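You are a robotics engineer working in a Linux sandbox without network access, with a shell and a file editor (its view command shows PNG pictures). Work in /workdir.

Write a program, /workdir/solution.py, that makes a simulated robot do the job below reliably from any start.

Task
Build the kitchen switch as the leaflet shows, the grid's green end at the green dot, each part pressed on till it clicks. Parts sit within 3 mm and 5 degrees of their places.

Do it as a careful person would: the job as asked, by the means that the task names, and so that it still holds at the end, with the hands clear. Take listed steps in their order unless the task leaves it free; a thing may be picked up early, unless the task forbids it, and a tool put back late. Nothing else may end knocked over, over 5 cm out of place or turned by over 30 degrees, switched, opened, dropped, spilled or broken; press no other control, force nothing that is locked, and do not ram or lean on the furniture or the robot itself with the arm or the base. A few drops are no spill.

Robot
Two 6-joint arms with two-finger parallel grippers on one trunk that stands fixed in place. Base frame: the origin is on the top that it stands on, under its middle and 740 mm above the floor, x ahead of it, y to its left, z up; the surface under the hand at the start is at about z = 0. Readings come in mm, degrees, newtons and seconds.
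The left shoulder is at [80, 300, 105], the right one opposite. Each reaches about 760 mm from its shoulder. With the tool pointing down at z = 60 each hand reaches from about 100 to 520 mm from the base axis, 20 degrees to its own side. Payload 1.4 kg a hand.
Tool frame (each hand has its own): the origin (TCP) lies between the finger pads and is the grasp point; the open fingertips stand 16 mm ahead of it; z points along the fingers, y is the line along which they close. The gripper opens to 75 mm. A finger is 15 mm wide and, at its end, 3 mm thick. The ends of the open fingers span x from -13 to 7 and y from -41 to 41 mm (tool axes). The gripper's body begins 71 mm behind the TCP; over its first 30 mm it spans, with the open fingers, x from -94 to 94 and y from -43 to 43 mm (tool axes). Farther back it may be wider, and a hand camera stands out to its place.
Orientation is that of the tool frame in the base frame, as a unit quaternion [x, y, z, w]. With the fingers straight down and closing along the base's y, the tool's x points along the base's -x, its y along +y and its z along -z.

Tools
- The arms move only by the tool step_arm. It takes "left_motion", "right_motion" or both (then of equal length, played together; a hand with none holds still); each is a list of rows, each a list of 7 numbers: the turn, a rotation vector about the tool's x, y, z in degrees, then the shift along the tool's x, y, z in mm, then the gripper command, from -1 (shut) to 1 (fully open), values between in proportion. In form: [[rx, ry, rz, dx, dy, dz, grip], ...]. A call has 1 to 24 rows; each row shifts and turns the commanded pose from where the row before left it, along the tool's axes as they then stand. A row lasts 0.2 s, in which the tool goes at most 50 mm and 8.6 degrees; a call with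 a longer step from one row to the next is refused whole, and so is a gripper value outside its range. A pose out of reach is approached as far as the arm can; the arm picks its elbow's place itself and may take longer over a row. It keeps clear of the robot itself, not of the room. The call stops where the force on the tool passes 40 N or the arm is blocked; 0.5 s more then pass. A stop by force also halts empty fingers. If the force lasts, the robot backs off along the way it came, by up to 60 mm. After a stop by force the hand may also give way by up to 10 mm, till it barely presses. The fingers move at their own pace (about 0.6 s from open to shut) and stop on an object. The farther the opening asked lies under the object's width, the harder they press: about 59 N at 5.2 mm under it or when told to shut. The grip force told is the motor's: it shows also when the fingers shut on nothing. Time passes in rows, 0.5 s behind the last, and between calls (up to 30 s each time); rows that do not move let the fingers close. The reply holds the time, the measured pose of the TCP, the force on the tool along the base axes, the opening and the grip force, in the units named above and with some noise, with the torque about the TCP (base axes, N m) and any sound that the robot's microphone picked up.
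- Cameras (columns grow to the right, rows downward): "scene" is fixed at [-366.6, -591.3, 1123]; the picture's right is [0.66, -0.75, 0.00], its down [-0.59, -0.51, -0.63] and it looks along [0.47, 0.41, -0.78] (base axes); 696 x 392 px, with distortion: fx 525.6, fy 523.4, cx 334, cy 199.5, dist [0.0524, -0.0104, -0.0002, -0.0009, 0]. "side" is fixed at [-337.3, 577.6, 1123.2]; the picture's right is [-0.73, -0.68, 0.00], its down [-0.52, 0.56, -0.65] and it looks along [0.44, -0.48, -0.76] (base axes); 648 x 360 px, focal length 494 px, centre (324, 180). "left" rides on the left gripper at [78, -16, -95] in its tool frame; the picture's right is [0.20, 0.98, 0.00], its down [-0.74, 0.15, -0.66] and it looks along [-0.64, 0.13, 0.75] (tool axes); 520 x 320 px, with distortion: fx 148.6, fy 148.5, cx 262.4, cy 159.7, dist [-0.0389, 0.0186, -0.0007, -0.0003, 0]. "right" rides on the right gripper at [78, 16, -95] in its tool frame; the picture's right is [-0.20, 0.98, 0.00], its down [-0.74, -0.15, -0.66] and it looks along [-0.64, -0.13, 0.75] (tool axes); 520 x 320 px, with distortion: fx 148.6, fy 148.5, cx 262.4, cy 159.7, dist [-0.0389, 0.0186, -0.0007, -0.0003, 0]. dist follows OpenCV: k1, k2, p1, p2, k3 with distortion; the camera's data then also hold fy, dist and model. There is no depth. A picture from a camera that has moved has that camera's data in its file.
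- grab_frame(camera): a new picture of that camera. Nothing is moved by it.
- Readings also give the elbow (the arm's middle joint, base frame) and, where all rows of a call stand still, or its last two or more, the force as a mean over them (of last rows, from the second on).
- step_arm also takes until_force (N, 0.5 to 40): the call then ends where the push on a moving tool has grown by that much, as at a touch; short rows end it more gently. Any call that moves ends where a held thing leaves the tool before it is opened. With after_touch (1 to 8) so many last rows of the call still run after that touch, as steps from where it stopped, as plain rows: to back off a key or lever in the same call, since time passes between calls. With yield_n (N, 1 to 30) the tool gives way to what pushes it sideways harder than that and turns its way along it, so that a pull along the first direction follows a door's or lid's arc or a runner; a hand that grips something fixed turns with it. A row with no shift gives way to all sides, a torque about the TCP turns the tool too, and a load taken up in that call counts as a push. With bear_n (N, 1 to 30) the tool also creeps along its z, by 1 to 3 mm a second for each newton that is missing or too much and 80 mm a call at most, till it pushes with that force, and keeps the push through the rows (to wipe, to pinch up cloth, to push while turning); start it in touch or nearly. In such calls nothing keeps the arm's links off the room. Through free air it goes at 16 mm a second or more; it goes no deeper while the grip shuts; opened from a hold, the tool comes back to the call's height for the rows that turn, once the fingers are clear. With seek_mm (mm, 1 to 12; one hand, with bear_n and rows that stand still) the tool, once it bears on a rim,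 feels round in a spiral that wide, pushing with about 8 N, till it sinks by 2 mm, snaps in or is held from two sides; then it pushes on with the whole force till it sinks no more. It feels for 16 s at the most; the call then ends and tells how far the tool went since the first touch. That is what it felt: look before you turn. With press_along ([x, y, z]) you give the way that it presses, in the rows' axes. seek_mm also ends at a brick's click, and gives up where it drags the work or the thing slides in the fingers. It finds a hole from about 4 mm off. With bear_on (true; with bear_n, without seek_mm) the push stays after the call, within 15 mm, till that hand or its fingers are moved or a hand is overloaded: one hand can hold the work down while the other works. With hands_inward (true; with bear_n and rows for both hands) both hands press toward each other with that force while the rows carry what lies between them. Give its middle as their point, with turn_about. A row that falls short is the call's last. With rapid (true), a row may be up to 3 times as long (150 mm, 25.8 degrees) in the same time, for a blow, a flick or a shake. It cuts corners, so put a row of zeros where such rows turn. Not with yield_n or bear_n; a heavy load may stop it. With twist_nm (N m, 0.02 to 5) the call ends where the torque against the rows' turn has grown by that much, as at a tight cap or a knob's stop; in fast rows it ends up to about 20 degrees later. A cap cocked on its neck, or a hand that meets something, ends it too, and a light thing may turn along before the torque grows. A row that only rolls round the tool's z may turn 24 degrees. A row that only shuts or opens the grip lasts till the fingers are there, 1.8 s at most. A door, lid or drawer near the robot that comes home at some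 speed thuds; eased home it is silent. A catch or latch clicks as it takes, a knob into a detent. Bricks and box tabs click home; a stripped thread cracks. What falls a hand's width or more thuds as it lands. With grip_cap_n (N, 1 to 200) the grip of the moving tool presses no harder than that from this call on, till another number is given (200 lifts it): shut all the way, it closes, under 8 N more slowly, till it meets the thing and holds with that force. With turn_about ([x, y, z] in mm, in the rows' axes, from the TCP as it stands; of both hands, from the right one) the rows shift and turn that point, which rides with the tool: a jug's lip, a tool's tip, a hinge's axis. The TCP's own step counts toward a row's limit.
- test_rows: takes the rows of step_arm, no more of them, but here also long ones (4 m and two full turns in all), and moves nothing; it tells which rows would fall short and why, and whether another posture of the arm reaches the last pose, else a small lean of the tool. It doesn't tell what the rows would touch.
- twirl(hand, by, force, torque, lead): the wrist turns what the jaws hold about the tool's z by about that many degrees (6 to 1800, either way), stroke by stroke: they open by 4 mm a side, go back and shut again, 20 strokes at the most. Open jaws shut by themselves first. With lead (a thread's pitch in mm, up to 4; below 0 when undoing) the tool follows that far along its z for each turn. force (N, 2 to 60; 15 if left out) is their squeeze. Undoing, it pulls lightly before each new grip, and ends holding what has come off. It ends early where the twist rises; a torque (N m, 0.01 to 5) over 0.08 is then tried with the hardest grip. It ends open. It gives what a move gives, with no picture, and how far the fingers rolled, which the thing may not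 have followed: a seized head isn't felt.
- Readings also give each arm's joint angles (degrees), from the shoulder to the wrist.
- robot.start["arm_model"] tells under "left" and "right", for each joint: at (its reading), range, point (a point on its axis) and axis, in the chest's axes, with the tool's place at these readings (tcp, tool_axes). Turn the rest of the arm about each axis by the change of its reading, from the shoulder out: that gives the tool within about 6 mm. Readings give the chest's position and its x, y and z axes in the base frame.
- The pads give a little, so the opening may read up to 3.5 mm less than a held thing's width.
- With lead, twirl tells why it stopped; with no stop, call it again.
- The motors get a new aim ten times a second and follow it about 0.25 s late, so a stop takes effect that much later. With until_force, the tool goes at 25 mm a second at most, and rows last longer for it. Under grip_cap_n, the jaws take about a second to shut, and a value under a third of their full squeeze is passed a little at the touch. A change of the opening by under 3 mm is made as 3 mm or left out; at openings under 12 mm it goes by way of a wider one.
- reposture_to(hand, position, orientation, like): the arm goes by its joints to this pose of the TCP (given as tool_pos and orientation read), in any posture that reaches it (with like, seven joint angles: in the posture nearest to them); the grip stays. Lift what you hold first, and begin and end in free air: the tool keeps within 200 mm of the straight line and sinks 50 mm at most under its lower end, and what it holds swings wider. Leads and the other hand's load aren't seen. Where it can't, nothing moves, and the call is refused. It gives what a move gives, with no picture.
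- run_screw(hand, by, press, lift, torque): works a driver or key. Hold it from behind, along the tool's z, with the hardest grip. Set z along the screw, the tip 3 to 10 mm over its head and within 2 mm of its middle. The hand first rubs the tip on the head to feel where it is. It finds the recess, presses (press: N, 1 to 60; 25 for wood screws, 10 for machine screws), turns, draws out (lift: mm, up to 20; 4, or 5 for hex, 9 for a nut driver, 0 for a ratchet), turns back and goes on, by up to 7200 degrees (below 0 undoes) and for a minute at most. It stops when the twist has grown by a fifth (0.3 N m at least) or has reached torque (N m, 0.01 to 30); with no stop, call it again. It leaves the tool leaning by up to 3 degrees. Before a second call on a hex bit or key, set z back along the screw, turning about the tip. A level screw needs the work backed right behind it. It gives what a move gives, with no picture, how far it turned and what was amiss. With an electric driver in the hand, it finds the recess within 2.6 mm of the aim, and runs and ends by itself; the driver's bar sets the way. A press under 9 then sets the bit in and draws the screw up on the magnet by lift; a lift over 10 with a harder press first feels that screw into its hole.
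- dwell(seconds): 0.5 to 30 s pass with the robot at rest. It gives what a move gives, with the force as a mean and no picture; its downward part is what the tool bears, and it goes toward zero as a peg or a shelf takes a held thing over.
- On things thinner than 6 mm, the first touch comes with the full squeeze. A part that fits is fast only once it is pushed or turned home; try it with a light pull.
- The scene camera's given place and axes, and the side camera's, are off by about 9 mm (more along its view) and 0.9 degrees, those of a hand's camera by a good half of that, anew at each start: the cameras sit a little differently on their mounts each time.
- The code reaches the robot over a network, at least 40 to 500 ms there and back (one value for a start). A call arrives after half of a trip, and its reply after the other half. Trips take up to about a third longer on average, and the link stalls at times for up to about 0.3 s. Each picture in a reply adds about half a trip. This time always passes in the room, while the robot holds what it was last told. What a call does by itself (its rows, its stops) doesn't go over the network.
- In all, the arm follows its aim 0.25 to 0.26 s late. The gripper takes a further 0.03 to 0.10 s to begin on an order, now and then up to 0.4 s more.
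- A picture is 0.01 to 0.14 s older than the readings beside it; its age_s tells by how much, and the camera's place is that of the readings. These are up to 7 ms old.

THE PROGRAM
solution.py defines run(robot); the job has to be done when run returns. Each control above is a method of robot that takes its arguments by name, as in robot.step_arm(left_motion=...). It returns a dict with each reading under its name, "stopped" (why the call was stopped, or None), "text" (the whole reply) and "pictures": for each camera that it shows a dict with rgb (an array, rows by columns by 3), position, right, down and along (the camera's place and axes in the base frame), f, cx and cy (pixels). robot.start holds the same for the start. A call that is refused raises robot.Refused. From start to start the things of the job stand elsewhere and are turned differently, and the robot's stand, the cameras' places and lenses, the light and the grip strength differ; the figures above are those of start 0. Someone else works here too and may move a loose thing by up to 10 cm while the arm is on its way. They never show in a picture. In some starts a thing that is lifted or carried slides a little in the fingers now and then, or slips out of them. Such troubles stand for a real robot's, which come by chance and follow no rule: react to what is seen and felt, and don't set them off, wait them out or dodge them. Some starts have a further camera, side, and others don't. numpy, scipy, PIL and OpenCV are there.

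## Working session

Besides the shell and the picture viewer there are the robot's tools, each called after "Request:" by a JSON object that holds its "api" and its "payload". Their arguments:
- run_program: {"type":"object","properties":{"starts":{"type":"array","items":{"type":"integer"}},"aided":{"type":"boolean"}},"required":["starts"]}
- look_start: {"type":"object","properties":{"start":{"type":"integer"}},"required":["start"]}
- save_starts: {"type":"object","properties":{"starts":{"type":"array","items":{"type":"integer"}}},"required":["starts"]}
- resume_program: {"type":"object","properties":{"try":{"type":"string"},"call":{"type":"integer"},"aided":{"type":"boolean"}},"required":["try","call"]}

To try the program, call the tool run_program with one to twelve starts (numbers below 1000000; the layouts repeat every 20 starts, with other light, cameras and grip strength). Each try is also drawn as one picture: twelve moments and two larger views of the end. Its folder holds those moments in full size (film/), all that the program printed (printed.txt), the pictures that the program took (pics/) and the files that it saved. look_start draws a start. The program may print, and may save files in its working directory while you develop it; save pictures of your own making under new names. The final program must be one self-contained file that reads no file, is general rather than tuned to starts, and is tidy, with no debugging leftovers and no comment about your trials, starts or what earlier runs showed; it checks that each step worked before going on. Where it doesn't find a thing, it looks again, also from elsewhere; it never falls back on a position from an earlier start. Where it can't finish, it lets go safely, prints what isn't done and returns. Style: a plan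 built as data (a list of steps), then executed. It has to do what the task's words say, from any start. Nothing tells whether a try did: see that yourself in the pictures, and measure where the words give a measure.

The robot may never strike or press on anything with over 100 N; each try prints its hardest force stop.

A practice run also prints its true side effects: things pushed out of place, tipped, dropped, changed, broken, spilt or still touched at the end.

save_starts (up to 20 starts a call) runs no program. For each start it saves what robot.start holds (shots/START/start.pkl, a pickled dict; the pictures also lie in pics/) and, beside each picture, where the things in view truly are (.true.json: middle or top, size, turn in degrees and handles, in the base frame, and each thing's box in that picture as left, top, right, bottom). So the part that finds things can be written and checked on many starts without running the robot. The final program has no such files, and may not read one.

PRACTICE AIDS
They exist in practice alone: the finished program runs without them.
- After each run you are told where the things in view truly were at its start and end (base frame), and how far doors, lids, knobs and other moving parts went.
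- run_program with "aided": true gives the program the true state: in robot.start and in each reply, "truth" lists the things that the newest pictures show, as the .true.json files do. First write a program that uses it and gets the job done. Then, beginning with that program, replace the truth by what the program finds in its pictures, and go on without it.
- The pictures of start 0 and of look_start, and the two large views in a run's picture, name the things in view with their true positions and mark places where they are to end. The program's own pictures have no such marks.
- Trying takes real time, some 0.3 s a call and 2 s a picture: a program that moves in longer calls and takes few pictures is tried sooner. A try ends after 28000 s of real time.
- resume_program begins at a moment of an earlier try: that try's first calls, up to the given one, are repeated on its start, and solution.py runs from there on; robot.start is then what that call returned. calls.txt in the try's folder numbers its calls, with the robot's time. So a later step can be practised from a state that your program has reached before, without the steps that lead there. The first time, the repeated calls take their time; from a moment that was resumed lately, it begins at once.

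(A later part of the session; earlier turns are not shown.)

```bash
cd /workdir; cat src/s7_room.py src/s8_calib.py src/s9_survey.py src/s10_parts.py
```

```text
from s6_arm import *  # DEV


# ------------------------------------------------------------------------ room and routes

class Thing:
    """Something on the table: its shape, the attitudes in which it rests and, while known, its pose."""

    def __init__(self, name, shape, pose=None, tilts=(0,)):
        self.name, self.shape, self.pose = name, shape, pose
        self.attitudes = [turn(0, -tilt, 0) for tilt in tilts]
        self.last_seen = None

    @property
    def middle(self):
        return apply(self.pose, self.shape.middle)

    def lose(self):
        self.last_seen, self.pose = self.middle, None


ROBOT_FEET = Shape([drum("dark", (110, 0), (110, 900), sides=8)]
                   + [piece for y in (-300, 300) for piece in (drum("dark", (110, 0), (110, 150), at=(60, y), sides=8),
                                                               box("dark", 110, 230, 0, 25, (60, y)))], 50)
# Till the room has been seen, the hands keep above the work and out of the table's far side.
UNSEEN = Shape([box("dark", 2000, 2000, 0, 60), Solid("dark", [(x + 0.4 * z, y, z) for x in (425, 900)
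                                                              for y in (-900, 900) for z in (0, 300)])], 50)
ROOMY = 40.0
PARKED = np.array([-20.0, 0, 82, 82, 90, 0])


def gap_to(balls, shape, pose):
    """The least distance of some balls from a shape, told up to ROOMY."""
    near = np.linalg.norm(balls[:, :3] - apply(pose, shape.middle), axis=1) - balls[:, 3] < shape.radius + ROOMY
    gaps = shape.gaps(apply(inv(pose), balls[near, :3])).min(-1) - balls[near, 3]
    return gaps.min(initial=ROOMY)


def gap_between(some, others):
    distances = np.linalg.norm(some[:, None, :3] - others[:, :3], axis=2)
    return (distances - some[:, 3:] - others[:, 3]).min()


class NoWay(Trouble):
    """There is no clear way to a posture."""


class Room:
    """What the arms have to keep clear of."""

    def __init__(self, arms):
        self.arms, self.things, self.unseen = arms, [], True

    def obstacles(self, but=()):
        held = [arm.held for arm in self.arms]
        known = [(thing.shape, thing.pose) for thing in self.things
                 if thing.pose is not None and thing not in but and thing not in held]
        return known + [(UNSEEN, np.eye(4))] * self.unseen

    def gauge(self, arm, opening=None, obstacles=None, load=None):
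        """A function that tells how clear an arm's posture is; the load is (shape, pose in the hand)."""
        opening = arm.opening if opening is None else opening
        obstacles = self.obstacles() if obstacles is None else obstacles
        other, = (each for each in self.arms if each is not arm)
        hand, *limbs = other.balls(other.joints, other.opening)
        other_balls = np.vstack([hand[::7] + (0, 0, 0, 15), hand[-8:], *limbs])
        cargo = np.zeros((0, 3)) if load is None else apply(load[1], load[0].lines[0][::3])

        def clearance(joints):
            if joint_room(joints) < 2:
                return -99.0
            hand, forearm, upper = arm.balls(joints, opening)
            coarse = np.vstack([hand[::15], hand[-28:], forearm[:3]])
            own = min(gap_between(coarse, upper), gap_between(np.vstack([coarse, forearm]), other_balls) - 10,
                      gap_to(coarse, ROBOT_FEET, np.eye(4)))
            balls = np.vstack([hand, forearm, np.pad(apply(arm.tool_at(joints), cargo), ((0, 0), (0, 1)))])
            return min(own - 5, (balls[:, 2] - balls[:, 3]).min(), *(gap_to(balls, *thing) for thing in obstacles))

        return clearance

    def route(self, arm, goal, margin):
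        """A joint path to the goal, arched as little as will keep the margin."""
        clearance = self.gauge(arm, load=arm.held and (arm.held.shape, arm.grasp))
        start = arm.joints
        t = np.linspace(0, 1, int(np.abs(goal - start).max() / 3) + 14)[:, None]
        from_end = np.minimum(t, 1 - t)
        ends = np.where(t < 0.5, clearance(start), clearance(goal))
        needed = np.minimum(margin, ends - 1 + margin * from_end / 0.2)[:, 0]
        best = (-np.inf, None)
        for lift, stretch in sorted(itertools.product((0, 4, 9, 16, 26, 38, 52), (0, 8, 18, 32, -10, -22)), key=np.linalg.norm):
            wait = 0.15 if lift or stretch else 0.0
            path = start + (goal - start) * np.clip((t - wait) / (1 - 2 * wait), 0, 1)
            path = path - np.sin(np.minimum(from_end / 0.25, 1) * np.pi / 2) * (0, lift, stretch, 0, 0, 0)
            spare = np.inf
            for joints, need in zip(path, needed):
                spare = min(spare, clearance(joints) - need)
                if spare < best[0]:
                    break
            if spare >= 0:
                return path
            best = max(best, (spare, path), key=lambda pair: pair[0])
        if best[0] < -0.6 * margin:
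            raise NoWay(f"the {arm.name} arm has no clear way")
        return best[1]

    def travel(self, arm, goal, margin=12.0):
        reply = arm.follow(self.route(arm, goal, margin))
        if reply["stopped"]:
            raise Trouble(f"the {arm.name} arm was stopped on its way: {reply['stopped']}")

    def park(self, arm):
        self.travel(arm, PARKED)

    def tour(self, arm, postures):
        """Views from those of some postures to which there is a way."""
        views = []
        for joints in postures:
            try:
                self.travel(arm, joints, 15)
            except NoWay:
                continue
            views.append(arm.look())
        return views

    def viewpoints(self, arm, target, distances, count, lean, scatter=0.0, margin=15.0):
        """Unlike postures from which the hand's camera sees a point or what lies round it, in a handy order."""
        random, clearance = np.random.default_rng(len(self.things) + int(abs(arm.joints).sum())), self.gauge(arm)
        swing, found = bearing(target - shoulder(arm.side)), []
        for _ in range(150 * count):
            yaw, pitch, roll = random.uniform(-1, 1, 3) * (115, lean, lean)
            tool = turn(0, 0, swing + yaw) @ turn(0, pitch, 0) @ turn(roll, 0, 0) @ DOWNWARD
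            sight = unit((random.uniform(-0.45, -0.25), random.uniform(-0.2, 0.2), 1)) * random.uniform(*distances)
            spot = target + random.uniform(-1, 1, 3) * (scatter, scatter, 0)
            tool[:3, 3] = spot - tool[:3, :3] @ (MOUNTS[arm.side][:3, 3] + sight)
            joints = arm.joints_for(tool)
            if joint_room(joints) > 4 and clearance(joints) >= margin:
                found.append(joints)
            if len(found) == 8 * count:
                break
        weights = np.array([1.5, 1.5, 1.5, 1, 1.5, 0.6])
        chosen = found[:1]
        while found and len(chosen) < count:
            chosen.append(max(found, key=lambda q: np.linalg.norm((q - chosen) * weights, axis=1).min()))
        ordered = [arm.joints]
        while chosen:
            ordered.append(chosen.pop(int(np.linalg.norm((chosen - ordered[-1]) * weights, axis=1).argmin())))
        return ordered[1:]
from s7_room import *  # DEV


# ---------------------------------------------------------------------------- calibration

JOINT_NOISE = 0.06
SIGHTING_NOISE = np.linalg.inv(spread(0.3, 0.3, 0.3, 0.12, 0.12, 0.12))
FINGER_NOISE = np.linalg.inv(spread(0.3, 0.3, 0.5, 0.3, 0.3, 0.3))
MARK_SIZES = np.array([25.0, 25, 5])
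ON_TABLE = [0, 1, 5]


def in_axes(pose, slopes):
    """Slopes of a twist in the room, told along the axes of a pose."""
    return np.kron(np.eye(2), pose[:3, :3].T) @ slopes


def best_fit(shape, guess, view, doubt, others=(), on_table=True):
    """The best of as many fits as the doubt about the guess calls for, if it is good enough for that doubt."""
    match = Match(view, shape, guess, 3, others)
    if match.share < 0.35:
        return None
    blur = np.sqrt(((match.slopes @ doubt) * match.slopes).sum(1).mean())
    offsets = np.random.default_rng(0).multivariate_normal(np.zeros(6), doubt, min(int(blur / 1.5), 8))
    seeds = [guess] + [guess @ twist(x, shape.middle) for x in offsets]
    if blur > 8 and on_table:
        centred, reach = shift(*-guess[:3, 3]) @ guess, shape.radius + 40
        evidence = Evidence([view], guess[:2, 3] - reach, guess[:2, 3] + reach, 3)
        found = evidence.search(shape, [centred @ turn(0, 0, yaw) for yaw in (-8, -4, 0, 4, 8)], 3)
        seeds += [pose for _, pose in found]
    reaches = WIDE if blur > 8 else NEAR if blur > 2 else NEAR[2:]
    best = max((Fit(shape, seed, [view], np.linalg.inv(doubt) / 4, reaches, others, guess) for seed in seeds),
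               key=lambda fit: fit.score)
    return best if best.score > (0.33 if blur > 8 else 0.22) and best.matches[0].share > 0.35 else None


class Calibration:
    """Both arms' errors and the places of the landmarks, from all that the hand cameras saw."""

    def __init__(self, arms):
        self.arms, self.marks, self.views, self.sightings, self.misfits = arms, [], [], {}, {}
        self.usual, self.sizes = np.tile(USUAL_ERRORS, 2), np.tile(ERROR_SIZES, 2)
        self.values, self.doubt = self.usual.copy(), np.diag(self.sizes ** 2)

    def add_mark(self, thing, within=25.0):
        place = [*thing.pose[:2, 3], bearing(thing.pose[:, 0])]
        self.marks.append(thing)
        self.usual, self.values, self.sizes = np.r_[self.usual, place], np.r_[self.values, place], np.r_[self.sizes, MARK_SIZES]
        self.doubt = block_diag(self.doubt, np.diag(np.square([within, within, within / 4])))

    def forget(self, arm):
        self.sightings = {key: value for key, value in self.sightings.items() if key[0].arm is not arm}
        self.views = [view for view in self.views if view.arm is not arm]
        self.solve()

    def columns(self, item):
        if item in self.arms:
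            return self.arms.index(item) * len(USUAL_ERRORS) + np.arange(len(USUAL_ERRORS))
        return 2 * len(USUAL_ERRORS) + 3 * self.marks.index(item) + np.arange(3)

    def expect(self, view, mark):
        """A landmark's pose before the camera, its slopes and its noise; the mark None stands for the fingers."""
        slopes, columns = np.zeros((6, len(self.values))), self.columns(view.arm)
        if mark is None:
            middle = finger_outline(view.opening).middle
            slopes[:, columns[SEAT]] = -twist_slopes(np.eye(4), view.seat[:3, 3], middle)
            return inv(view.seat), slopes, FINGER_NOISE
        slopes[:, columns] = -in_axes(mark.pose, view.slopes(mark.middle))
        slopes[:, self.columns(mark)] = in_axes(mark.pose, np.eye(6)[:, ON_TABLE])
        joints = slopes[:, columns[OFFSETS]] * JOINT_NOISE
        return inv(view.pose) @ mark.pose, slopes, joints @ joints.T + SIGHTING_NOISE

    def sight(self, view, mark, others=()):
        """Looks for a landmark in a view; tells whether it was seen well."""
        shape = finger_outline(view.opening) if mark is None else mark.shape
        expected, slopes, noise = self.expect(view, mark)
        fit = best_fit(shape, view.pose @ expected, view, slopes @ self.doubt @ slopes.T + 4 * noise, others, bool(mark))
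        self.sightings.pop((view, mark), None)
        if fit is None:
            return False
        own = np.linalg.inv(fit.matches[0].information + 1e-4 * np.eye(6))
        self.sightings[view, mark] = (inv(view.pose) @ fit.pose, shape.middle, own)
        self.scores = getattr(self, "scores", {}); self.scores[view, mark] = fit.score  # DEV
        return True

    def sight_fingers(self, views):
        """Finds the fingers in what stays the same in some views."""
        still = copy.copy(views[0])
        still.place()
        still.image, still.blinds = np.median([view.image for view in views], axis=0).astype(np.uint8), []
        self.still = getattr(self, "still", []) + [still]  # DEV
        return self.sight(still, None)

    def learn(self, views, mark, others=()):
        """Takes in what some views show of a landmark; returns the share of them that agree well."""
        self.views += [view for view in views if view not in self.views]
        for view in views:
            view.place()
            if self.sight(view, mark, others):
                self.solve(1)
        for view in views:
            if self.misfits.get((view, mark), np.inf) > 10:
                self.sight(view, mark, others)
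        self.solve(3)
        return np.mean([self.misfits.get((view, mark), np.inf) < 25 for view in views])

    def solve(self, rounds=2):
        for _ in range(rounds):
            information = np.diag(self.sizes ** -2)
            gradient, self.misfits = information @ (self.usual - self.values), {}
            for (view, mark), (seen, middle, own) in self.sightings.items():
                view.seat = camera_seat(view.arm.side, view.arm.errors)
                expected, slopes, noise = self.expect(view, mark)
                miss, trust = untwist(inv(expected) @ seen, middle), np.linalg.inv(own + noise)
                self.misfits[view, mark] = miss @ trust @ miss
                fresh = miss @ np.linalg.solve(own + noise + slopes @ self.doubt @ slopes.T, miss)
                trust = trust / (1 + fresh / 12)
                information = information + slopes.T @ trust @ slopes
                gradient = gradient + slopes.T @ trust @ miss
            self.doubt = np.linalg.inv(information)
            self.values = self.values + self.doubt @ gradient
            for arm in self.arms:
                arm.errors = self.values[self.columns(arm)]
            for mark in self.marks:
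                x, y, yaw = self.values[self.columns(mark)]
                mark.pose = shift(x, y, 0) @ turn(0, 0, yaw)
            for view in self.views:
                view.place()
from s8_calib import *  # DEV


# --------------------------------------------------------------------------------- survey

LOOSE = spread(15, 15, 15, 4, 4, 4)
STANDING = spread(15, 15, 0.5, 0.2, 0.2, 3)
BOARDS = {"left": FRAME_BOARD, "right": MODULE_BOARD}


def yaws(first, last, step):
    return [turn(0, 0, yaw) for yaw in np.arange(first, last, step)]


def stood(pose):
    """The nearest pose that stands flat on the table."""
    return shift(*pose[:2, 3], 0) @ turn(0, 0, bearing(pose[:, 0]))


def fixed_view(picture):
    pose = shift(*picture["position"])
    left, _, right = np.linalg.svd(np.column_stack([picture["right"], picture["down"], picture["along"]]))
    pose[:3, :3] = left @ right
    return View(picture, pose)


class Survey:
    """Finds what stands fast on the table and calibrates the arms on it."""

    def __init__(self, robot, room):
        self.robot, self.room, self.calibration = robot, room, Calibration(room.arms)
        self.block, self.boards, self.overviews = Thing("block", BLOCK), {}, {}

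    def fixed_views(self):
        names = [name for name in self.robot.start["pictures"] if name not in SIDES]
        return [fixed_view(self.robot.grab_frame(camera=name)["pictures"][name]) for name in names]

    def scan(self, arm, ahead):
        """Looks down along the arm's half of the table."""
        spots = [shift(ahead, y * arm.side, 140) for y in (400, 250, 100)]
        tools = [spot @ turn(0, 0, bearing(spot[:3, 3] - shoulder(arm.side)) / 2) @ DOWNWARD for spot in spots]
        views = self.room.tour(arm, [arm.joints_for(tool) for tool in tools])
        self.room.park(arm)
        return views

    def find_block(self):
        """The block is where two views agree that it is."""
        self.fixed = self.fixed_views()
        sightings, pending = [], list(self.fixed)
        for ahead, arm in itertools.product((290, 230, 330), self.room.arms):
            pending += self.scan(arm, ahead)[:0:-1]
            while pending:
                view = pending.pop(0)
                for score, pose in Evidence([view], (60, -300), (520, 300), 3).search(BLOCK, yaws(0, 360, 6), 3):
                    fit = Fit(BLOCK, pose, [view], LOOSE, WIDE if isinstance(view, HandView) else NEAR)
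                    if fit.score > 0.25 and score > 0.35:
                        sightings.append((score + fit.score, view, stood(fit.pose)))
                for _, first, pose in sorted(sightings, key=lambda sighting: -sighting[0])[:2]:
                    if any(other is not first and BLOCK.mismatch(pose, place) < 50 for _, other, place in sightings):
                        self.block.pose = pose
                        self.calibration.add_mark(self.block)
                        self.room.things.append(self.block)
                        return
        raise Trouble("the block wasn't found")

    def calibrate(self, arm):
        """Views the block from all round, with the fingers at two openings."""
        calibration = self.calibration
        postures = self.room.viewpoints(arm, self.block.middle + 22 * UP, (160, 250), 12, 34)
        wide = self.room.tour(arm, postures[:-3])
        arm.set_opening(40)
        narrow = self.room.tour(arm, postures[-3:])
        arm.set_opening(FULL_OPENING)
        if calibration.learn(wide + narrow, self.block) < 0.6 or not calibration.sight_fingers(wide):
            calibration.forget(arm)
            raise Trouble(f"the {arm.name} arm's views of the block don't agree")
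        calibration.sight_fingers(narrow)
        calibration.solve()

    def overview(self, arm, middle):
        return self.room.tour(arm, self.room.viewpoints(arm, middle, (190, 230), 9, 12, 85))

    def find_board(self, arm):
        """Finds the arm's board, which also calibrates the arm where the parts lie."""
        views, others = self.overview(arm, np.array([310.0, 290 * arm.side, 15])), [(BLOCK, self.block.pose)]
        shape, middle = BOARDS[arm.name], np.array([330, 300 * arm.side])
        found = Evidence(views, middle - 270, middle + 270, 3).search(shape, yaws(-135, -44, 3), 3)
        fit = max((Fit(shape, pose, views, STANDING, NEAR, others, slack=VIEW_SLACK / 25) for _, pose in found),
                  key=lambda fit: fit.score)
        if fit.score < 0.12:
            raise Trouble(f"the {arm.name} board wasn't found")
        board = self.boards[arm] = Thing("board", shape, stood(fit.pose))
        self.room.things.append(board)
        self.calibration.add_mark(board, 3)
        self.calibration.learn(views, board, others)
        self.calibration.learn(views, self.block)
        self.overviews[arm] = views
        self.room.park(arm)
        print("board", fit.score)  # DEV

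    def find_leaflet(self):
        """Seen roughly by a fixed camera, then fitted in the hands' views."""
        guesses = [pose for view in self.fixed
                   for _, pose in Evidence([view], (330, -560), (800, 560), 5).search(LEAFLET, yaws(-120, -59, 3), 2)]
        views = sorted(self.calibration.views, key=lambda view: -Match(view, LEAFLET, guesses[0], 3).share)[:8]
        guesses += [guess @ shift(x, y, 0) for guess in guesses for x, y in ((20, 0), (-20, 0), (0, 15), (0, -15))]
        fit = max((Fit(LEAFLET, guess, views, STANDING, WIDE[:-1], slack=VIEW_SLACK / 4) for guess in guesses),
                  key=lambda fit: fit.score)
        print("leaflet", fit.score)  # DEV
        if fit.score < 0.15:
            self.fixed = self.fixed_views()
            raise Trouble("the leaflet wasn't found")
        self.room.things.append(Thing("leaflet", LEAFLET, stood(fit.pose)))
from s9_survey import *  # DEV


# ---------------------------------------------------------------------------------- parts

RESTING = spread(5, 5, 5, 14, 14, 14)
LEAST_MERIT = 0.12


def resting(shape, attitude, support):
    """The pose in which a shape with this attitude has its middle over the origin and touches the support."""
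    x, y, _ = apply(attitude, shape.middle)
    return shift(-x, -y, support - apply(attitude, shape.corners)[:, 2].min()) @ attitude


def collide(shape, pose, other_shape, other_pose):
    core = np.vstack([shape.hull.corners * k + shape.middle * (1 - k) for k in (0.3, 0.7)])
    return (other_shape.hull.gaps(apply(inv(other_pose) @ pose, core)) < 0).mean() > 0.2


def best_views(views, shape, pose, count, others=()):
    """The views that show most of a shape."""
    return sorted(views, key=lambda view: -Match(view, shape, pose, 3, others).weight.sum())[:count]


def search_poses(thing, supports):
    step = 15 if thing.shape.radius < 40 else 6
    poses = []
    for attitude, support in itertools.product(thing.attitudes, supports):
        folds = len(thing.shape.symmetries) if abs(attitude[2, 2]) > 0.999 else 1
        poses += [yaw @ resting(thing.shape, attitude, support) for yaw in yaws(0, 360 / folds, step)]
    return poses


class Sight:
    """A thing's best fit from a guess and from some guesses that lean, and its merit by edges and paints."""

    def __init__(self, thing, guess, views, others=(), tries=0):
        shape, self.thing, self.views = thing.shape, thing, views
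        leans = np.random.default_rng(1).normal(size=(tries, 6)) * (1.5, 1.5, 1.5, *[min(250 / shape.radius, 18)] * 3)
        fit = max((Fit(shape, guess @ twist(x, shape.middle), views, RESTING, NEAR[:-1], others, guess)
                   for x in [np.zeros(6), *leans]), key=lambda fit: fit.score)
        self.pose, self.information = fit.pose, fit.information
        lowest = apply(fit.pose, shape.corners)[:, 2].min()
        self.merit = fit.score * (0.2 + 0.8 * paint_score(views, shape, fit.pose, others)) * (lowest > -5)


def recognise(things, evidence, supports, others):
    """Gives their poses to those of some things that the evidence shows, the surest first."""
    def free(thing, pose):
        return not any(collide(thing.shape, pose, *other) for other in others)

    others, sights = list(others), []
    for thing in things:
        found = evidence.search(thing.shape, search_poses(thing, supports), 5, lambda pose: free(thing, pose))
        sights += [Sight(thing, pose, best_views(evidence.views, thing.shape, pose, 5, others), others) for _, pose in found]
    while sights:
        thing = max(sights, key=lambda sight: sight.merit).thing
        rivals = sorted((sight for sight in sights if sight.thing is thing), key=lambda sight: -sight.merit)[:3]
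        best = max((Sight(thing, rival.pose, rival.views, others, 4) for rival in rivals if rival.merit >= rivals[0].merit / 3),
                   key=lambda sight: sight.merit * free(thing, sight.pose))
        thing.merit = best.merit  # DEV
        if best.merit > LEAST_MERIT and free(thing, best.pose):
            thing.pose = best.pose
            others.append((thing.shape, thing.pose))
        sights = [sight for sight in sights if sight.thing is not thing and free(sight.thing, sight.pose)]
```

```bash
cd /workdir; cat src/s11_plan.py; for f in r1 r2 q1 c9 c2 shim dbg fake off; do echo "#### $f"; cat dev/$f.py; done; cat dev/par; cat solution.py
```

```text
from s10_parts import *  # DEV


# --------------------------------------------------------------------------------- grasps

PAD = np.array([(x, 0, z) for z in np.arange(15.5, -25, -1.5)
                for x in np.arange(FINGER_FRONT, np.interp(-z, -FINGER[:, 0], FINGER[:, 1]), -1.5)])


def side_grasps(face, half_depth, angles, places=(0,)):
    """Tool poses that pinch a part across its y, on a face (half its length, lowest z, highest z).

    An angle leans the hand from above toward the part's x. The fingertips keep clear of
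    what the part stands or lies on.
    """
    half, low, high = face
    spots = np.stack(np.meshgrid(np.arange(-8, 22.0), [0], np.arange(-14, 30, 0.5)), axis=-1).reshape(-1, 1, 3)
    grasps = []
    for angle, roll in itertools.product(angles, (0, 180)):
        tool = turn(0, angle, 0) @ turn(0, 0, roll) @ DOWNWARD
        x, _, z = np.moveaxis(np.float32(spots) + np.float32(apply(tool, PAD)), -1, 0)
        barred = (z < low + 2) & (np.abs(x) < half_depth + 2) if angle <= 90 else z > high - 2
        barred |= (x < 3.5 - half_depth) & (angle > 20)
        touching = (np.abs(x) < half) & (z > low) & (z < high)
        area = touching.sum(1)
        off_centre = np.abs((x * touching).sum(1)) / (area + 1)
        best = spots[np.argmax((area - 4 * off_centre) - 1000 * barred.any(1)), 0]
        grasps += [shift(place, 0, 0) @ shift(*best) @ tool for place in places]
    return grasps


class Part(Thing):
    """A part of the switch, how it may be held and where it belongs on the block.

    `entry` is how far above its seat it meets what takes it, `rests` are the tilts in which
    it may be put down on the way, each with a cost.
    """

    def __init__(self, name, shape, seat, entry, width, opening, grasps, tilts, rests, tips, hand):
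        super().__init__(name, shape, None, tilts)
        self.seat, self.entry, self.width, self.opening, self.grasps = seat, entry, width, opening, grasps
        self.rests, self.tips, self.hand, self.fitted = rests, tips, hand, False


def make_parts():
    heads = side_grasps((HEAD[0] / 2, 2.3, HEAD_TOP), HEAD[0] / 2, (0, 15, 25, 35, 42, 50, 58, 66, 76, 87))
    plate = side_grasps((9, -0.5, 8), 60, (0, 20, -20), (0, -25, 25))
    shell = side_grasps((9, 1, 13.6), 70, (0, 20), (0, -25, 25))
    cap = side_grasps((7.2, -0.5, 8.2), 7.2, (0, 15, 25, 33, 40, 48, 56, 66, 77))
    barrel = side_grasps((3, 0, 15.6), 10.5, range(0, 181, 15))
    modules = [Part(name, shape, shift((slot - 1.5) * PITCH, 0, BLOCK_TOP + 8), 24, HEAD[1], 46, heads,
                    (87, 0), {0: 0.3, 87: 0.2}, (19, HEAD_TOP + rocker), "right")
               for slot, (name, shape, rocker) in enumerate([("dimmer", DIMMER, 0), ("black switch", BLACK_SWITCH, 2.5),
                                                             ("red switch", RED_SWITCH, 2.5), ("fuse module", FUSE_MODULE, 0)])]
    on_head = shift(0, 0, HEAD_TOP)
    return [Part("grid", GRID, shift(0, 0, BLOCK_TOP), 5, 48.1, 66, plate, (0,), {0: 0.2}, (36, 8), "left"), *modules,
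            Part("cover", COVER, shift(0, 0, BLOCK_TOP), 10, 58.4, 75, shell, (0,), {0: 0.2}, (42, 13.6), "left"),
            Part("fuse carrier", CARRIER, modules[3].seat @ on_head, 15, 23.7, 38, cap, (77,), {77: 0.2}, (6, 8.2), "right"),
            Part("knob", KNOB, modules[0].seat @ on_head, 10, 21.1, 36, barrel, (0, 35, 90), {0: 0.2, 90: 1.5}, (6, 15.6), "right")]


# ---------------------------------------------------------------------- planning regrasps

SHOULDER = np.eye(6)[1]
MOST_TILT = 68.0
AMPLE = 6.0


def raised(arm, joints, height):
    """The posture from which the shoulder alone lowers the tool by that height."""
    rate = jacobian(arm.side, joints, forward(arm.side, joints)[:3, 3])[2, 1]
    return joints + SHOULDER * height / min(rate, -1.5)


def support_heights(points, things):
    """The height of what lies under each of some points."""
    above = np.column_stack([points[:, :2], np.full(len(points), 300.0)])
    heights = np.zeros(len(points))
    for shape, pose in things:
        reach = shape.crossings(apply(inv(pose), above), apply(inv(pose), above * (1, 1, 0))).min(1)
        heights = np.maximum(heights, 300 * (1 - reach))
    return heights


class Planner:
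    """Finds the cheapest chain of grasps and rests that takes a part to its seat."""

    def __init__(self, room, block, part, barred=()):
        self.room, self.part, self.barred = room, part, barred
        self.obstacles = room.obstacles(but=[part])
        self.gauges = {arm: room.gauge(arm, part.opening, self.obstacles) for arm in room.arms}
        self.holds = [(arm, grasp) for arm in room.arms for grasp in part.grasps]
        starts = [part.pose @ symmetry for symmetry in part.shape.symmetries]
        seats = [block.pose @ part.seat @ symmetry for symmetry in part.shape.symmetries]
        rests, self.rest_costs = self.rests(block)
        self.poses, self.count = starts + seats + rests, len(starts)
        downward = -np.array([pose[2, :3] for pose in self.poses]) @ np.array([grasp[:3, 2] for _, grasp in self.holds]).T
        tilts = np.degrees(np.arccos(np.clip(downward, -1, 1)))
        self.costs = np.where(tilts < MOST_TILT, 0.5 + 0.3 * (tilts / 45) ** 3, np.inf)
        self.costs[self.count:2 * self.count] += 0.6 * (tilts[self.count:2 * self.count] / 45) ** 2
        self.costs += [0.15 * (arm.name != part.hand) + 0.004 * abs(grasp[0, 3]) * (part.shape.radius > 40) for arm, grasp in self.holds]
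        self.checked, self.standing = np.isinf(self.costs), {}

    def spots(self, block):
        """Level places with room round them, on the block and off it."""
        points = np.stack(np.meshgrid(np.arange(170, 460, 20), np.arange(-500, 501, 20)), axis=-1).reshape(-1, 2)
        circle = [(np.cos(a), np.sin(a)) for a in np.arange(12) * np.pi / 6]
        reach = self.part.shape.radius
        heights = np.array([support_heights(points + offset, self.obstacles)
                            for offset in [(0, 0), *(k * reach * np.array(c) for k in (0.5, 1) for c in circle)]])
        tall = np.array([support_heights(points + (reach + k) * np.array(c), self.obstacles) for k in (15, 40) for c in circle])
        cramp = (tall > heights[0] + 4).mean(0) + np.linalg.norm(points - self.part.middle[:2], axis=1) / 1500
        spots = []
        for i in np.argsort(cramp):
            spot = np.array([*points[i], heights[0, i]])
            if np.ptp(heights[:, i]) < 0.5 and spot[2] < 12 and all(np.linalg.norm(spot - other) > 70 for other in spots):
                spots.append(spot)
        on_block = [(x, y, BLOCK_TOP) for x, y in [(94, 0), (94, 44), (88, 46), (45, 50), (0, 50)]] if reach < 40 else []
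        mirrored = {(a * x, b * y, z) for x, y, z in on_block for a in (-1, 1) for b in (-1, 1)}
        return spots[:12] + [apply(block.pose, spot) for spot in sorted(mirrored)]

    def rests(self, block):
        poses, costs = [], []
        for spot, (tilt, cost) in itertools.product(self.spots(block), self.part.rests.items()):
            pose = resting(self.part.shape, turn(0, -tilt, 0), 0)
            poses += [shift(*spot) @ yaw @ pose for yaw in yaws(0, 360, 30)]
            costs += [cost + np.linalg.norm(spot[:2] - self.part.middle[:2]) / 3000] * 12
        return poses, np.array(costs)

    def stands(self, row):
        """Whether the part would have level ground under it and room round it at a rest."""
        if row not in self.standing:
            shape, pose = self.part.shape, self.poses[row]
            corners, middle = apply(pose, shape.corners), apply(pose, shape.middle)
            ground = corners[:, 2].min()
            feet = corners[corners[:, 2] < ground + 1.5]
            feet = feet + 4 * (feet - middle) / np.linalg.norm((feet - middle)[:, :2], axis=1, keepdims=True)
            body = np.column_stack([apply(pose, shape.lines[0][::4]) + 7 * UP, np.zeros(len(shape.lines[0][::4]))])
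            self.standing[row] = (np.abs(support_heights(feet, self.obstacles) - ground).max() < 0.6
                                  and all(gap_to(body, *thing) > 6 for thing in self.obstacles))
        return self.standing[row]

    def extra_cost(self, row, column):
        """What a grasp costs at a pose for being cramped, or for being hard to watch."""
        arm, grasp = self.holds[column]
        at_seat = self.count <= row < 2 * self.count
        if row >= 2 * self.count and not self.stands(row):
            self.costs[row] = np.inf
            return np.inf
        tool = shift(0, 0, at_seat * 0.3 * self.part.entry) @ self.poses[row] @ grasp
        joints = arm.joints_for(tool)
        if joint_room(joints) < 5:
            return np.inf
        gap = np.inf
        for height in (0, 12, 30, 55):
            gap = min(gap, self.gauges[arm](raised(arm, joints, height)) + 0.5 * (height > 0))
            if gap < 0.7:
                return np.inf
        gap = min(gap + 4, *(self.gauges[arm](joints + way * np.eye(6)[j] * 0.8) + 2.5 for j in (0, 3) for way in (-1, 1)))
        sight = angle_between((tool @ MOUNTS[arm.side])[:3, 2], -UP)
        tried = sum(other is arm and max(apart(tool, pose)) < 9 for other, pose in self.barred)
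        reach = np.linalg.norm((tool[:3, 3] - shoulder(arm.side))[:2])
        return (0.6 * ramp(gap, 5, 0) + 0.3 * ramp(joint_room(joints), 10, 5) + (0.1 + 0.6 * at_seat) * ramp(sight, 50, 90)
                + 0.4 * ramp(reach, 450, 550) + 0.3 * ramp(reach, 170, 110) + 0.5 * tried)

    def cheapest(self, costs):
        """The cost and the (row, column) pairs of the best chain of up to four grasps."""
        starts, seats, rests = np.split(costs, [self.count, 2 * self.count])
        holding, trail, best = starts.min(0), [], (np.inf, [])
        for _ in range(4):
            column = np.argmin(holding + seats.min(0))
            if holding[column] + seats[:, column].min() < best[0]:
                total, chain = holding[column] + seats[:, column].min(), [(self.count + seats[:, column].argmin(), column)]
                for lying, before in trail[::-1]:
                    row = np.argmin(lying + rests[:, column])
                    chain += [(2 * self.count + row, column), (2 * self.count + row, np.argmin(before + rests[row]))]
                    column = chain[-1][1]
                best = total, [(starts[:, column].argmin(), column)] + chain[::-1]
            if not len(rests) or best[0] < holding.min() + 1.5:
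                break
            trail.append(((holding + rests).min(1) + self.rest_costs, holding))
            holding = (trail[-1][0][:, None] + rests).min(0)
        return best

    def first_leg(self):
        """The arm, the part's pose, the grasp, and the rest to go to (None for its seat)."""
        best = (np.inf, [])
        for turn_count in itertools.count():
            bound, chain = self.cheapest(self.costs)
            if best[0] <= bound + turn_count / 1500:
                break
            for row, column in sorted(chain):
                if not self.checked[row, column]:
                    extra = self.extra_cost(row, column)
                    self.costs[row, column] += extra
                    self.checked[row, column] = True
                    bound += extra
                    if extra > 0.1:
                        break
            else:
                best = min(best, (bound, chain))
        if not best[1]:
            raise Trouble(f"there is no way to take the {self.part.name}")
        (start, column), (stop, _) = best[1][:2]
        self.best, self.turns = best, turn_count  # DEV
        arm, grasp = self.holds[column]
        return Leg(arm, self.poses[start], grasp, self.poses[stop], stop < 2 * self.count)


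Leg = namedtuple("Leg", "arm start grasp stop final")
#### r1
from c9 import *
from s11_plan import *
from fake import Fake
t0=time.process_time(); PARTS=make_parts(); print('parts t',time.process_time()-t0)
TN=dict(zip([p.name for p in PARTS],[NAMES[i] for i in(0,2,3,4,5,1,6,7)]))
for s in map(int,sys.argv[1:]):
    _,V,tr,P=load9(s,['x']); X=pickle.load(open(f'dev/p1_{s}.pkl','rb'))
    arms=[Arm(Fake(),h) for h in SIDES]; room=Room(arms); room.unseen=False
    for A in arms: A.joints=PARKED
    room.things=[Thing('',sh,p) for sh,p in zip((BLOCK,FRAME_BOARD,MODULE_BOARD,LEAFLET),P)]+PARTS
    for p in PARTS: p.pose=X[TN[p.name]]
    print('start',s)
    for p in PARTS:
        t0=time.process_time(); pl=Planner(room,room.things[0],p); t1=time.process_time()
        try: pl.first_leg()
        except Trouble as e: print('  ',e,time.process_time()-t0); p.pose=P[0]@p.seat; continue
        d=[]
        for r,c in pl.best[1]:
            A,g=pl.holds[c]; T=pl.poses[r]@g; d.append('%s%+d(z%d %.1f)'%(A.name[0],angle_between(T[:3,2],-UP)*(1 if T[2,0]>=0 else -1),apply(pl.poses[r],p.shape.corners)[:,2].min()+.5,pl.costs[r,c]))
        print('   %-12s %.2f n%d t%.1f+%.1f'%(p.name,pl.best[0],pl.turns,t1-t0,time.process_time()-t1),*d); p.pose=P[0]@p.seat
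#### r2
exec(open('dev/r1.py').read().split('for s in map')[0])
for p in (PARTS[1],PARTS[6],PARTS[7]): print(p.name,' '.join('%d:(%.0f,%.0f)'%(angle_between(g[:3,2],-UP)*(1 if g[1,1]>0 else -1),*apply(g,(2,0,15.5))[::2]) for g in p.grasps))
for s,nm in ((3,'dimmer'),(4,'black switch'),(4,'red switch'),(4,'knob'),(13,'knob')):
    _,V,tr,P=load9(s,['x']); X=pickle.load(open(f'dev/p1_{s}.pkl','rb'))
    arms=[Arm(Fake(),h) for h in SIDES]; room=Room(arms); room.unseen=False
    for A in arms: A.joints=PARKED
    room.things=[Thing(n,sh,p) for n,sh,p in zip(('block','fb','mb','leaf'),(BLOCK,FRAME_BOARD,MODULE_BOARD,LEAFLET),P)]+PARTS
    for p in PARTS: p.pose=X[TN[p.name]]
    for p in PARTS:
        if p.name==nm: break
        p.pose=P[0]@p.seat
    pl=Planner(room,room.things[0],p); print(s,nm)
    for r in ([0,1,2,3] if pl.count==2 else [0]):
        o=[]
        for c,(A,g) in enumerate(pl.holds):
          for rr in ([r] if pl.count==2 else range(24)):
            if A.name=='left' or np.isinf(pl.costs[rr,c]) or pl.costs[rr,c]>(1 if pl.count==2 else .51): continue
            T=shift(0,0,(rr>=pl.count)*.3*p.entry)@pl.poses[rr]@g; q=A.joints_for(T); tl='%+d'%(angle_between(T[:3,2],-UP)*(1 if T[2,0]>=0 else -1))
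            if joint_room(q)<5: o.append(tl+'J%d'%(1+np.argmin(np.minimum(q-JOINT_LOW,JOINT_HIGH-q)))); continue
            b=np.vstack(A.balls(q,p.opening)[:2]); G=[(gap_to(b,t.shape,t.pose),t.name) for t in room.things if t is not p]+[((b[:,2]-b[:,3]).min(),'table'),(pl.gauges[A](q)+.01,'own')]
            o.append(tl+'%s%.0f'%min(G)[::-1])
        print('  ',r,*o[:14])
#### q1
from c9 import *
from s10_parts import *
TI={'switch grid':(0,),'switch cover plate':(0,),'fuse carrier':(77,),'dimmer knob':(0,35,90)}
for s in map(int,sys.argv[1:]):
    arms,V,tr,P=load9(s,['board']); X=pickle.load(open(f'dev/p1_{s}.pkl','rb')); print(s,end=' ')
    for A,B,bs in zip(arms,P[1:3],(FRAME_BOARD,MODULE_BOARD)):
        t0=time.process_time(); W=[v for v in V if v.arm is A]; A.wood=np.median(np.vstack([seen_colours(v,bs,B)[0] for v in W]),0)
        for v in W: v.place()
        E=Evidence(W,B[:2,3]-220,B[:2,3]+220,2); others=[(BLOCK,P[0]),(LEAFLET,P[3])]
        T=[Thing(n,SH[n],None,TI.get(n,(87,0))) for n in (NAMES[:2] if A.side>0 else NAMES[2:])]
        recognise(T,E,(1,9),others)
        for t in T: print('|%s %.2f e%.0f'%(t.name.replace('switch ','')[:6],t.merit,t.shape.mismatch(t.pose,X[t.name]) if t.pose is not None else -1),end=' ')
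        U=[Thing(t.name,t.shape,None,TI.get(t.name,(87,0))) for t in T]; t1=time.process_time()
        recognise(U,E,(1,9),others+[(t.shape,t.pose) for t in T if t.pose is not None]); print('FALSE',np.array([getattr(u,'merit',0) for u in U]),'t%.0f'%(t1-t0),end=' ')
    print()
#### c9
from off import *
from s9_survey import *
S9=(1,3,4,7,8,10,13)
NAMES=('switch grid','switch cover plate','dimmer module','black switch module','red switch module','fuse module','fuse carrier','dimmer knob')
def load9(s,tags=None):
    log,tr,o,pics=pickle.load(open(f'/workdir/runs/009_start{s}/log.pkl','rb'))
    arms=[Stub(h) for h in SIDES]; V=[]
    for A,e in zip(arms,o['errors']): A.errors=e
    for e in log:
        if tags and e['tag'] not in tags: continue
        A=arms[e['h']=='right']; A.posture=Posture(A.side,e['q'],e['ways']); A.opening=e['open']
        v=HandView(e['p'],A); v.tag=e['tag']; V.append(v)
    for t in tr.values(): t['c']=apply(o['G'],t['centre'])
    return arms,V,tr,o['P']
def crop(v,c,r,n=160,g=.7):
    c=apply(inv(v.pose),c); u=v.pixels(c); r=r*v.focal/c[2]
    im=cv2.getRectSubPix(v.image,(int(2*r),int(2*r)),tuple(map(float,u)))[...,::-1]
    return cv2.resize((255*(im/255)**g).astype(np.uint8),(n,n),interpolation=cv2.INTER_CUBIC)
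if __name__=='__main__':
    rows=[[] for _ in range(6)]
    for s in (4,8):
        arms,V,tr,P=load9(s,NAMES[2:])
        for r,n in zip(rows,NAMES[2:]): r+=[crop(v,tr[n]['c'],max(tr[n]['size'])*.62+6) for v in V if v.tag==n][:4]
    cv2.imwrite('v/a.png',mont(sum(rows,[]),8))
SH=dict(zip(NAMES,(GRID,COVER,DIMMER,BLACK_SWITCH,RED_SWITCH,FUSE_MODULE,CARRIER,KNOB)))
#### c2
from off import *
def loadcal(s):
    arms,V,tr,pics=loadviews(s); o=pickle.load(open(f'/workdir/dev/c1_{s}.pkl','rb')); x=o['values']
    for i,A in enumerate(arms): A.errors=x[30*i:30*i+30]
    for v in V: v.place()
    return arms,V,tr,[shift(*p[:2],0)@turn(0,0,p[2]) for p in x[60:].reshape(-1,3)],o
if __name__=='__main__':
  ims=[]
  for s,i,m in ((0,15,1),(2,16,1),(9,17,1),(1,36,2),(4,37,2),(14,35,2)):
    arms,V,tr,P,o=loadcal(s); sh=(BLOCK,FRAME_BOARD,MODULE_BOARD)[m]
    ims.append(draw(V[i],[(sh,P[m])],size=640,pad=8,text=f'{s} {V[i].tag}',gamma=.7))
  cv2.imwrite('v/a.png',mont(ims,3))
def gauge(tr,P):
    A=np.array([tr[n]['centre'][:2] for n in('switch mounting block','switch frame board','switch module board')]); B=np.array([p[:2,3] for p in P[:3]])
    a=(A-A.mean(0))@[1,1j]; b=(B-B.mean(0))@[1,1j]
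    return shift(*B.mean(0),0)@turn(0,0,np.degrees(np.angle((b*a.conj()).sum())))@shift(*-A.mean(0),0)
#### shim
import pickle,time,sys
class Logged:
    """DEV: records every call for offline replay."""
    def __init__(s,robot):
        s.robot=robot; s.start=robot.start; s.Refused=robot.Refused; s.f=open('log.pkl','wb'); s.n=0; pickle.dump(robot.start,s.f)
    def __getattr__(s,name):
        def call(**k):
            s.n+=1
            try: r=getattr(s.robot,name)(**k)
            except s.robot.Refused as e:
                pickle.dump((name,k,str(e)),s.f); s.f.flush(); raise
            pickle.dump((name,k,r),s.f); s.f.flush(); return r
        return call
class Replay:
    class Refused(Exception): pass
        s.f=open(path,'rb'); s.start=pickle.load(s.f); s.n=0
    def __getattr__(s,name):
        def call(**k):
            s.n+=1; n,k0,r=pickle.load(s.f)
            assert n==name,(s.n,n,name)
            if isinstance(r,str): raise s.Refused(r)
            return r
        return call
#### dbg
import sys,pickle,time;sys.path[:0]=['/workdir/src','/workdir/v','/workdir/dev']
from s4_view import *
from mont import mont
from scipy.spatial import cKDTree
from scipy.spatial.transform import Rotation as Rot
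np.set_printoptions(precision=2,suppress=True,linewidth=170)
COL=[(0,255,0),(255,0,255),(0,255,255),(255,255,0),(0,128,255)]
def draw(view,items,crop=True,zoom=2,gamma=0.8,pad=25,others=(),size=None,text=None,cropn=99):
    im=(255*(view.image/255)**gamma).astype(np.uint8)[...,::-1]; U=[]
    for sh,T in items:
        L=inv(view.pose)@T; C=apply(L,sh.outline(inv(L)[:3,3])[0]); U.append(view.pixels(C[view.shows(C,others)]))
    A=np.vstack(U[:cropn]) if U else []; S=np.array(im.shape[1::-1])
    lo,hi=(np.maximum(A.min(0)-pad,0).astype(int),np.minimum(A.max(0)+pad,S).astype(int)) if crop and len(A) else (np.zeros(2,int),S)
    if size: zoom=size/(hi-lo).max()
    im=cv2.resize(im[lo[1]:hi[1],lo[0]:hi[0]],None,fx=zoom,fy=zoom,interpolation=cv2.INTER_CUBIC)
    for u,col in zip(U,itertools.cycle(COL)):
        for p in (u-lo+.5)*zoom-.5: cv2.circle(im,(int(p[0]*8),int(p[1]*8)),6,col,-1,cv2.LINE_AA,3)
    if text: cv2.putText(im,text,(3,12),0,.45,(0,0,255),1)
    return im
def allpts(sh,ks=None):
    out=[];kk=[];i=0
    for p in sh.solids:
        for a,b,_,_ in p.edges():
            k=max(1,int(round(np.linalg.norm(b-a)/sh.step))) if ks is None else ks[i]; i+=1
            kk.append(k); out+= [a+(b-a)*t for t in (np.arange(k)+.5)/k]
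    return np.array(out),kk
def dshape(make,par,free):
    """per-edge-point derivative wrt dims (matched by nearest point so that hull ordering does not matter)"""
    sh=make(**par); A,ks=allpts(sh); tree=cKDTree(A); D=[]
    for k in free:
        s2=make(**{**par,k:par[k]+1e-5}); d=[]
        for p,p2 in zip(sh.solids,s2.solids):
            mv=p2.corners[cKDTree(p2.corners).query(p.corners)[1]]-p.corners; t=cKDTree(p.corners)
            for a,b,_,_ in p.edges():
                n=max(1,int(round(np.linalg.norm(b-a)/sh.step))); da,db=mv[t.query(a)[1]],mv[t.query(b)[1]]
                d+=[da+(db-da)*u for u in (np.arange(n)+.5)/n]
        D.append(np.array(d)/1e-5)
    D=np.stack(D,-1)
    return sh,lambda m:np.einsum('ni,nik->nk',m.slopes[:,:3],D[tree.query(m.place)[1]])
def ortho(view,T,o,u,v,w,h,res=5):
    a,b=np.meshgrid(np.arange(-w/2,w/2,1/res),np.arange(h/2,-h/2,-1/res))
    P=np.asarray(o)+a[...,None]*np.asarray(u)+b[...,None]*np.asarray(v)
    return view.colours(view.pixels(apply(inv(view.pose)@T,P)))
def camT(p):
    R=np.column_stack([p['right'],p['down'],p['along']]); U,_,V=np.linalg.svd(R); T=shift(*p['position']); T[:3,:3]=U@V; return T
#### fake
from dbg import *
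class Fake:
    class Refused(Exception): pass
    def __init__(s,start=0):
        import json
        s.start=pickle.load(open(f'/workdir/shots/{start}/start.pkl','rb')); s.start['truth']=json.load(open(f'/workdir/shots/{start}/pics/000_scene.true.json'))['things']
        s.T={h:forward(sd,np.delete(s.start[h+'_joint angles'],2)) for h,sd in SIDES.items()}; s.op=dict(left=75,right=75); s.t=0; s.n=0
    def reply(s):
        r=dict(text='',stopped=None,t=s.t); s.n+=1
        for h,sd in SIDES.items():
            T=s.T[h]; r.update({h+'_joint angles':list(np.insert(inverse(sd,T),2,0)),h+'_tool_pos':list(T[:3,3]),h+'_orientation':list(Rot.from_matrix(T[:3,:3]).as_quat()),h+'_opening':s.op[h],h+'_force':[0,0,0]})
        return r
    def reposture_to(s,**k): return s.reply()
    def grab_frame(s,camera): return dict(pictures=s.start['pictures'])
    def step_arm(s,**k):
        for h in SIDES:
            for r in k.get(h+'_motion',[]):
                if np.linalg.norm(r[:3])>8.6 or np.linalg.norm(r[3:6])>50: print('TOO LONG',np.array(r))
                s.T[h]=s.T[h]@twist(np.r_[r[3:6],r[:3]]); s.op[h]=(r[6]+1)*37.5; s.t+=.2
        s.t+=.7; return s.reply()
#### off
from dbg import *
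from s8_calib import *
S12=(0,1,2,3,4,5,6,9,11,14,16,19)
class Stub:
    def __init__(s,h): s.name=h; s.side=SIDES[h]; s.errors=USUAL_ERRORS.copy(); s.held=s.wood=None
def loadviews(s,run='008'):
    log,tr,mv,pics=pickle.load(open(f'/workdir/runs/{run}_start{s}/log.pkl','rb'))
    arms=[Stub(h) for h in SIDES]; V=[]
    for e in log:
        A=arms[e['h']=='right']; A.posture=Posture(A.side,e['q'],e['ways']); A.opening=e['open']
        v=HandView(e['p'],A); v.tag=e['tag']; V.append(v)
    return arms,V,tr,pics
def flat(t): return shift(*t['centre'][:2],0)@turn(0,0,t['yaw'])
#!/bin/bash
# par script [starts...] : runs on two cores
export OMP_NUM_THREADS=1 OPENBLAS_NUM_THREADS=1; cd /workdir; s=$1; shift; a=("$@"); [ ${#a[@]} = 0 ] && a=(0 1 2 3 4 5 6 9 11 14 16 19); n=$(( (${#a[@]}+1)/2 ))
python3 $s ${a[@]:0:n} > /tmp/a.txt 2>&1 & python3 $s ${a[@]:n} > /tmp/b.txt 2>&1; wait; cat /tmp/a.txt /tmp/b.txt
import os; os.environ['OMP_NUM_THREADS']=os.environ['OPENBLAS_NUM_THREADS']='1'
import sys,pickle,time;sys.path[:0]=['/workdir/src','/workdir/dev']
from s9_survey import *
from shim import Logged
cv2.setNumThreads(1)
def flat(t): return shift(*t['centre'][:2],0)@turn(0,0,t['yaw'])
def run(robot):
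    tr={t['name']:t for t in robot.start['truth']}; log=[]; tag=['survey']
    arms=[Arm(robot,h) for h in SIDES]; room=Room(arms); S=Survey(robot,room)
    def look(A):
        r=robot.grab_frame(camera=A.name); p=r['pictures'][A.name]; tr.update({t['name']:t for t in r['truth']})
        log.append(dict(h=A.name,p=p,q=A.joints,ways=A.posture.ways,open=A.opening,tag=tag[0],truth=r['truth'])); return HandView(p,A)
    Arm.look=look
    for A in arms: A.resync(); room.park(A)
    S.find_block()
    for A in arms:
        tag[0]='block'; S.calibrate(A); tag[0]='board'; S.find_board(A)
    S.find_leaflet(); room.unseen=False
    P=[t.pose for t in room.things]
    a=np.array([tr[n]['centre'][:2] for n in('switch mounting block','switch frame board','switch module board')]); b=np.array([p[:2,3] for p in P[:3]])
    G=shift(*b.mean(0),0)@turn(0,0,np.degrees(np.angle((((b-b.mean(0))@[1,1j])*((a-a.mean(0))@[1,1j]).conj()).sum())))@shift(*-a.mean(0),0)
    print('blk',untwist(inv(G@flat(tr['switch mounting block']))@P[0]).round(1)[[0,1,5]],'leaf',untwist(inv(G@flat(tr['switch leaflet'])@shift(0,-96,0))@P[3]).round(1)[[0,1,5]],'cpu',time.process_time())
    room.things.append(Thing('floor',Shape([box('dark',2000,2000,0,36)],500),np.eye(4)))
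    for A,names in zip(arms,(('switch grid','switch cover plate'),('dimmer module','black switch module','red switch module','fuse module','fuse carrier','dimmer knob'))):
        for n in names:
            tag[0]=n; room.tour(A,room.viewpoints(A,apply(G,tr[n]['centre']),(150,190) if A.side>0 else (120,150),6 if A.side>0 else 4,32,0,10))
        room.park(A)
    pickle.dump((log,tr,dict(errors=[A.errors for A in arms],P=P,G=G),robot.start['pictures']),open('log.pkl','wb')); print(len(log),time.process_time())
```

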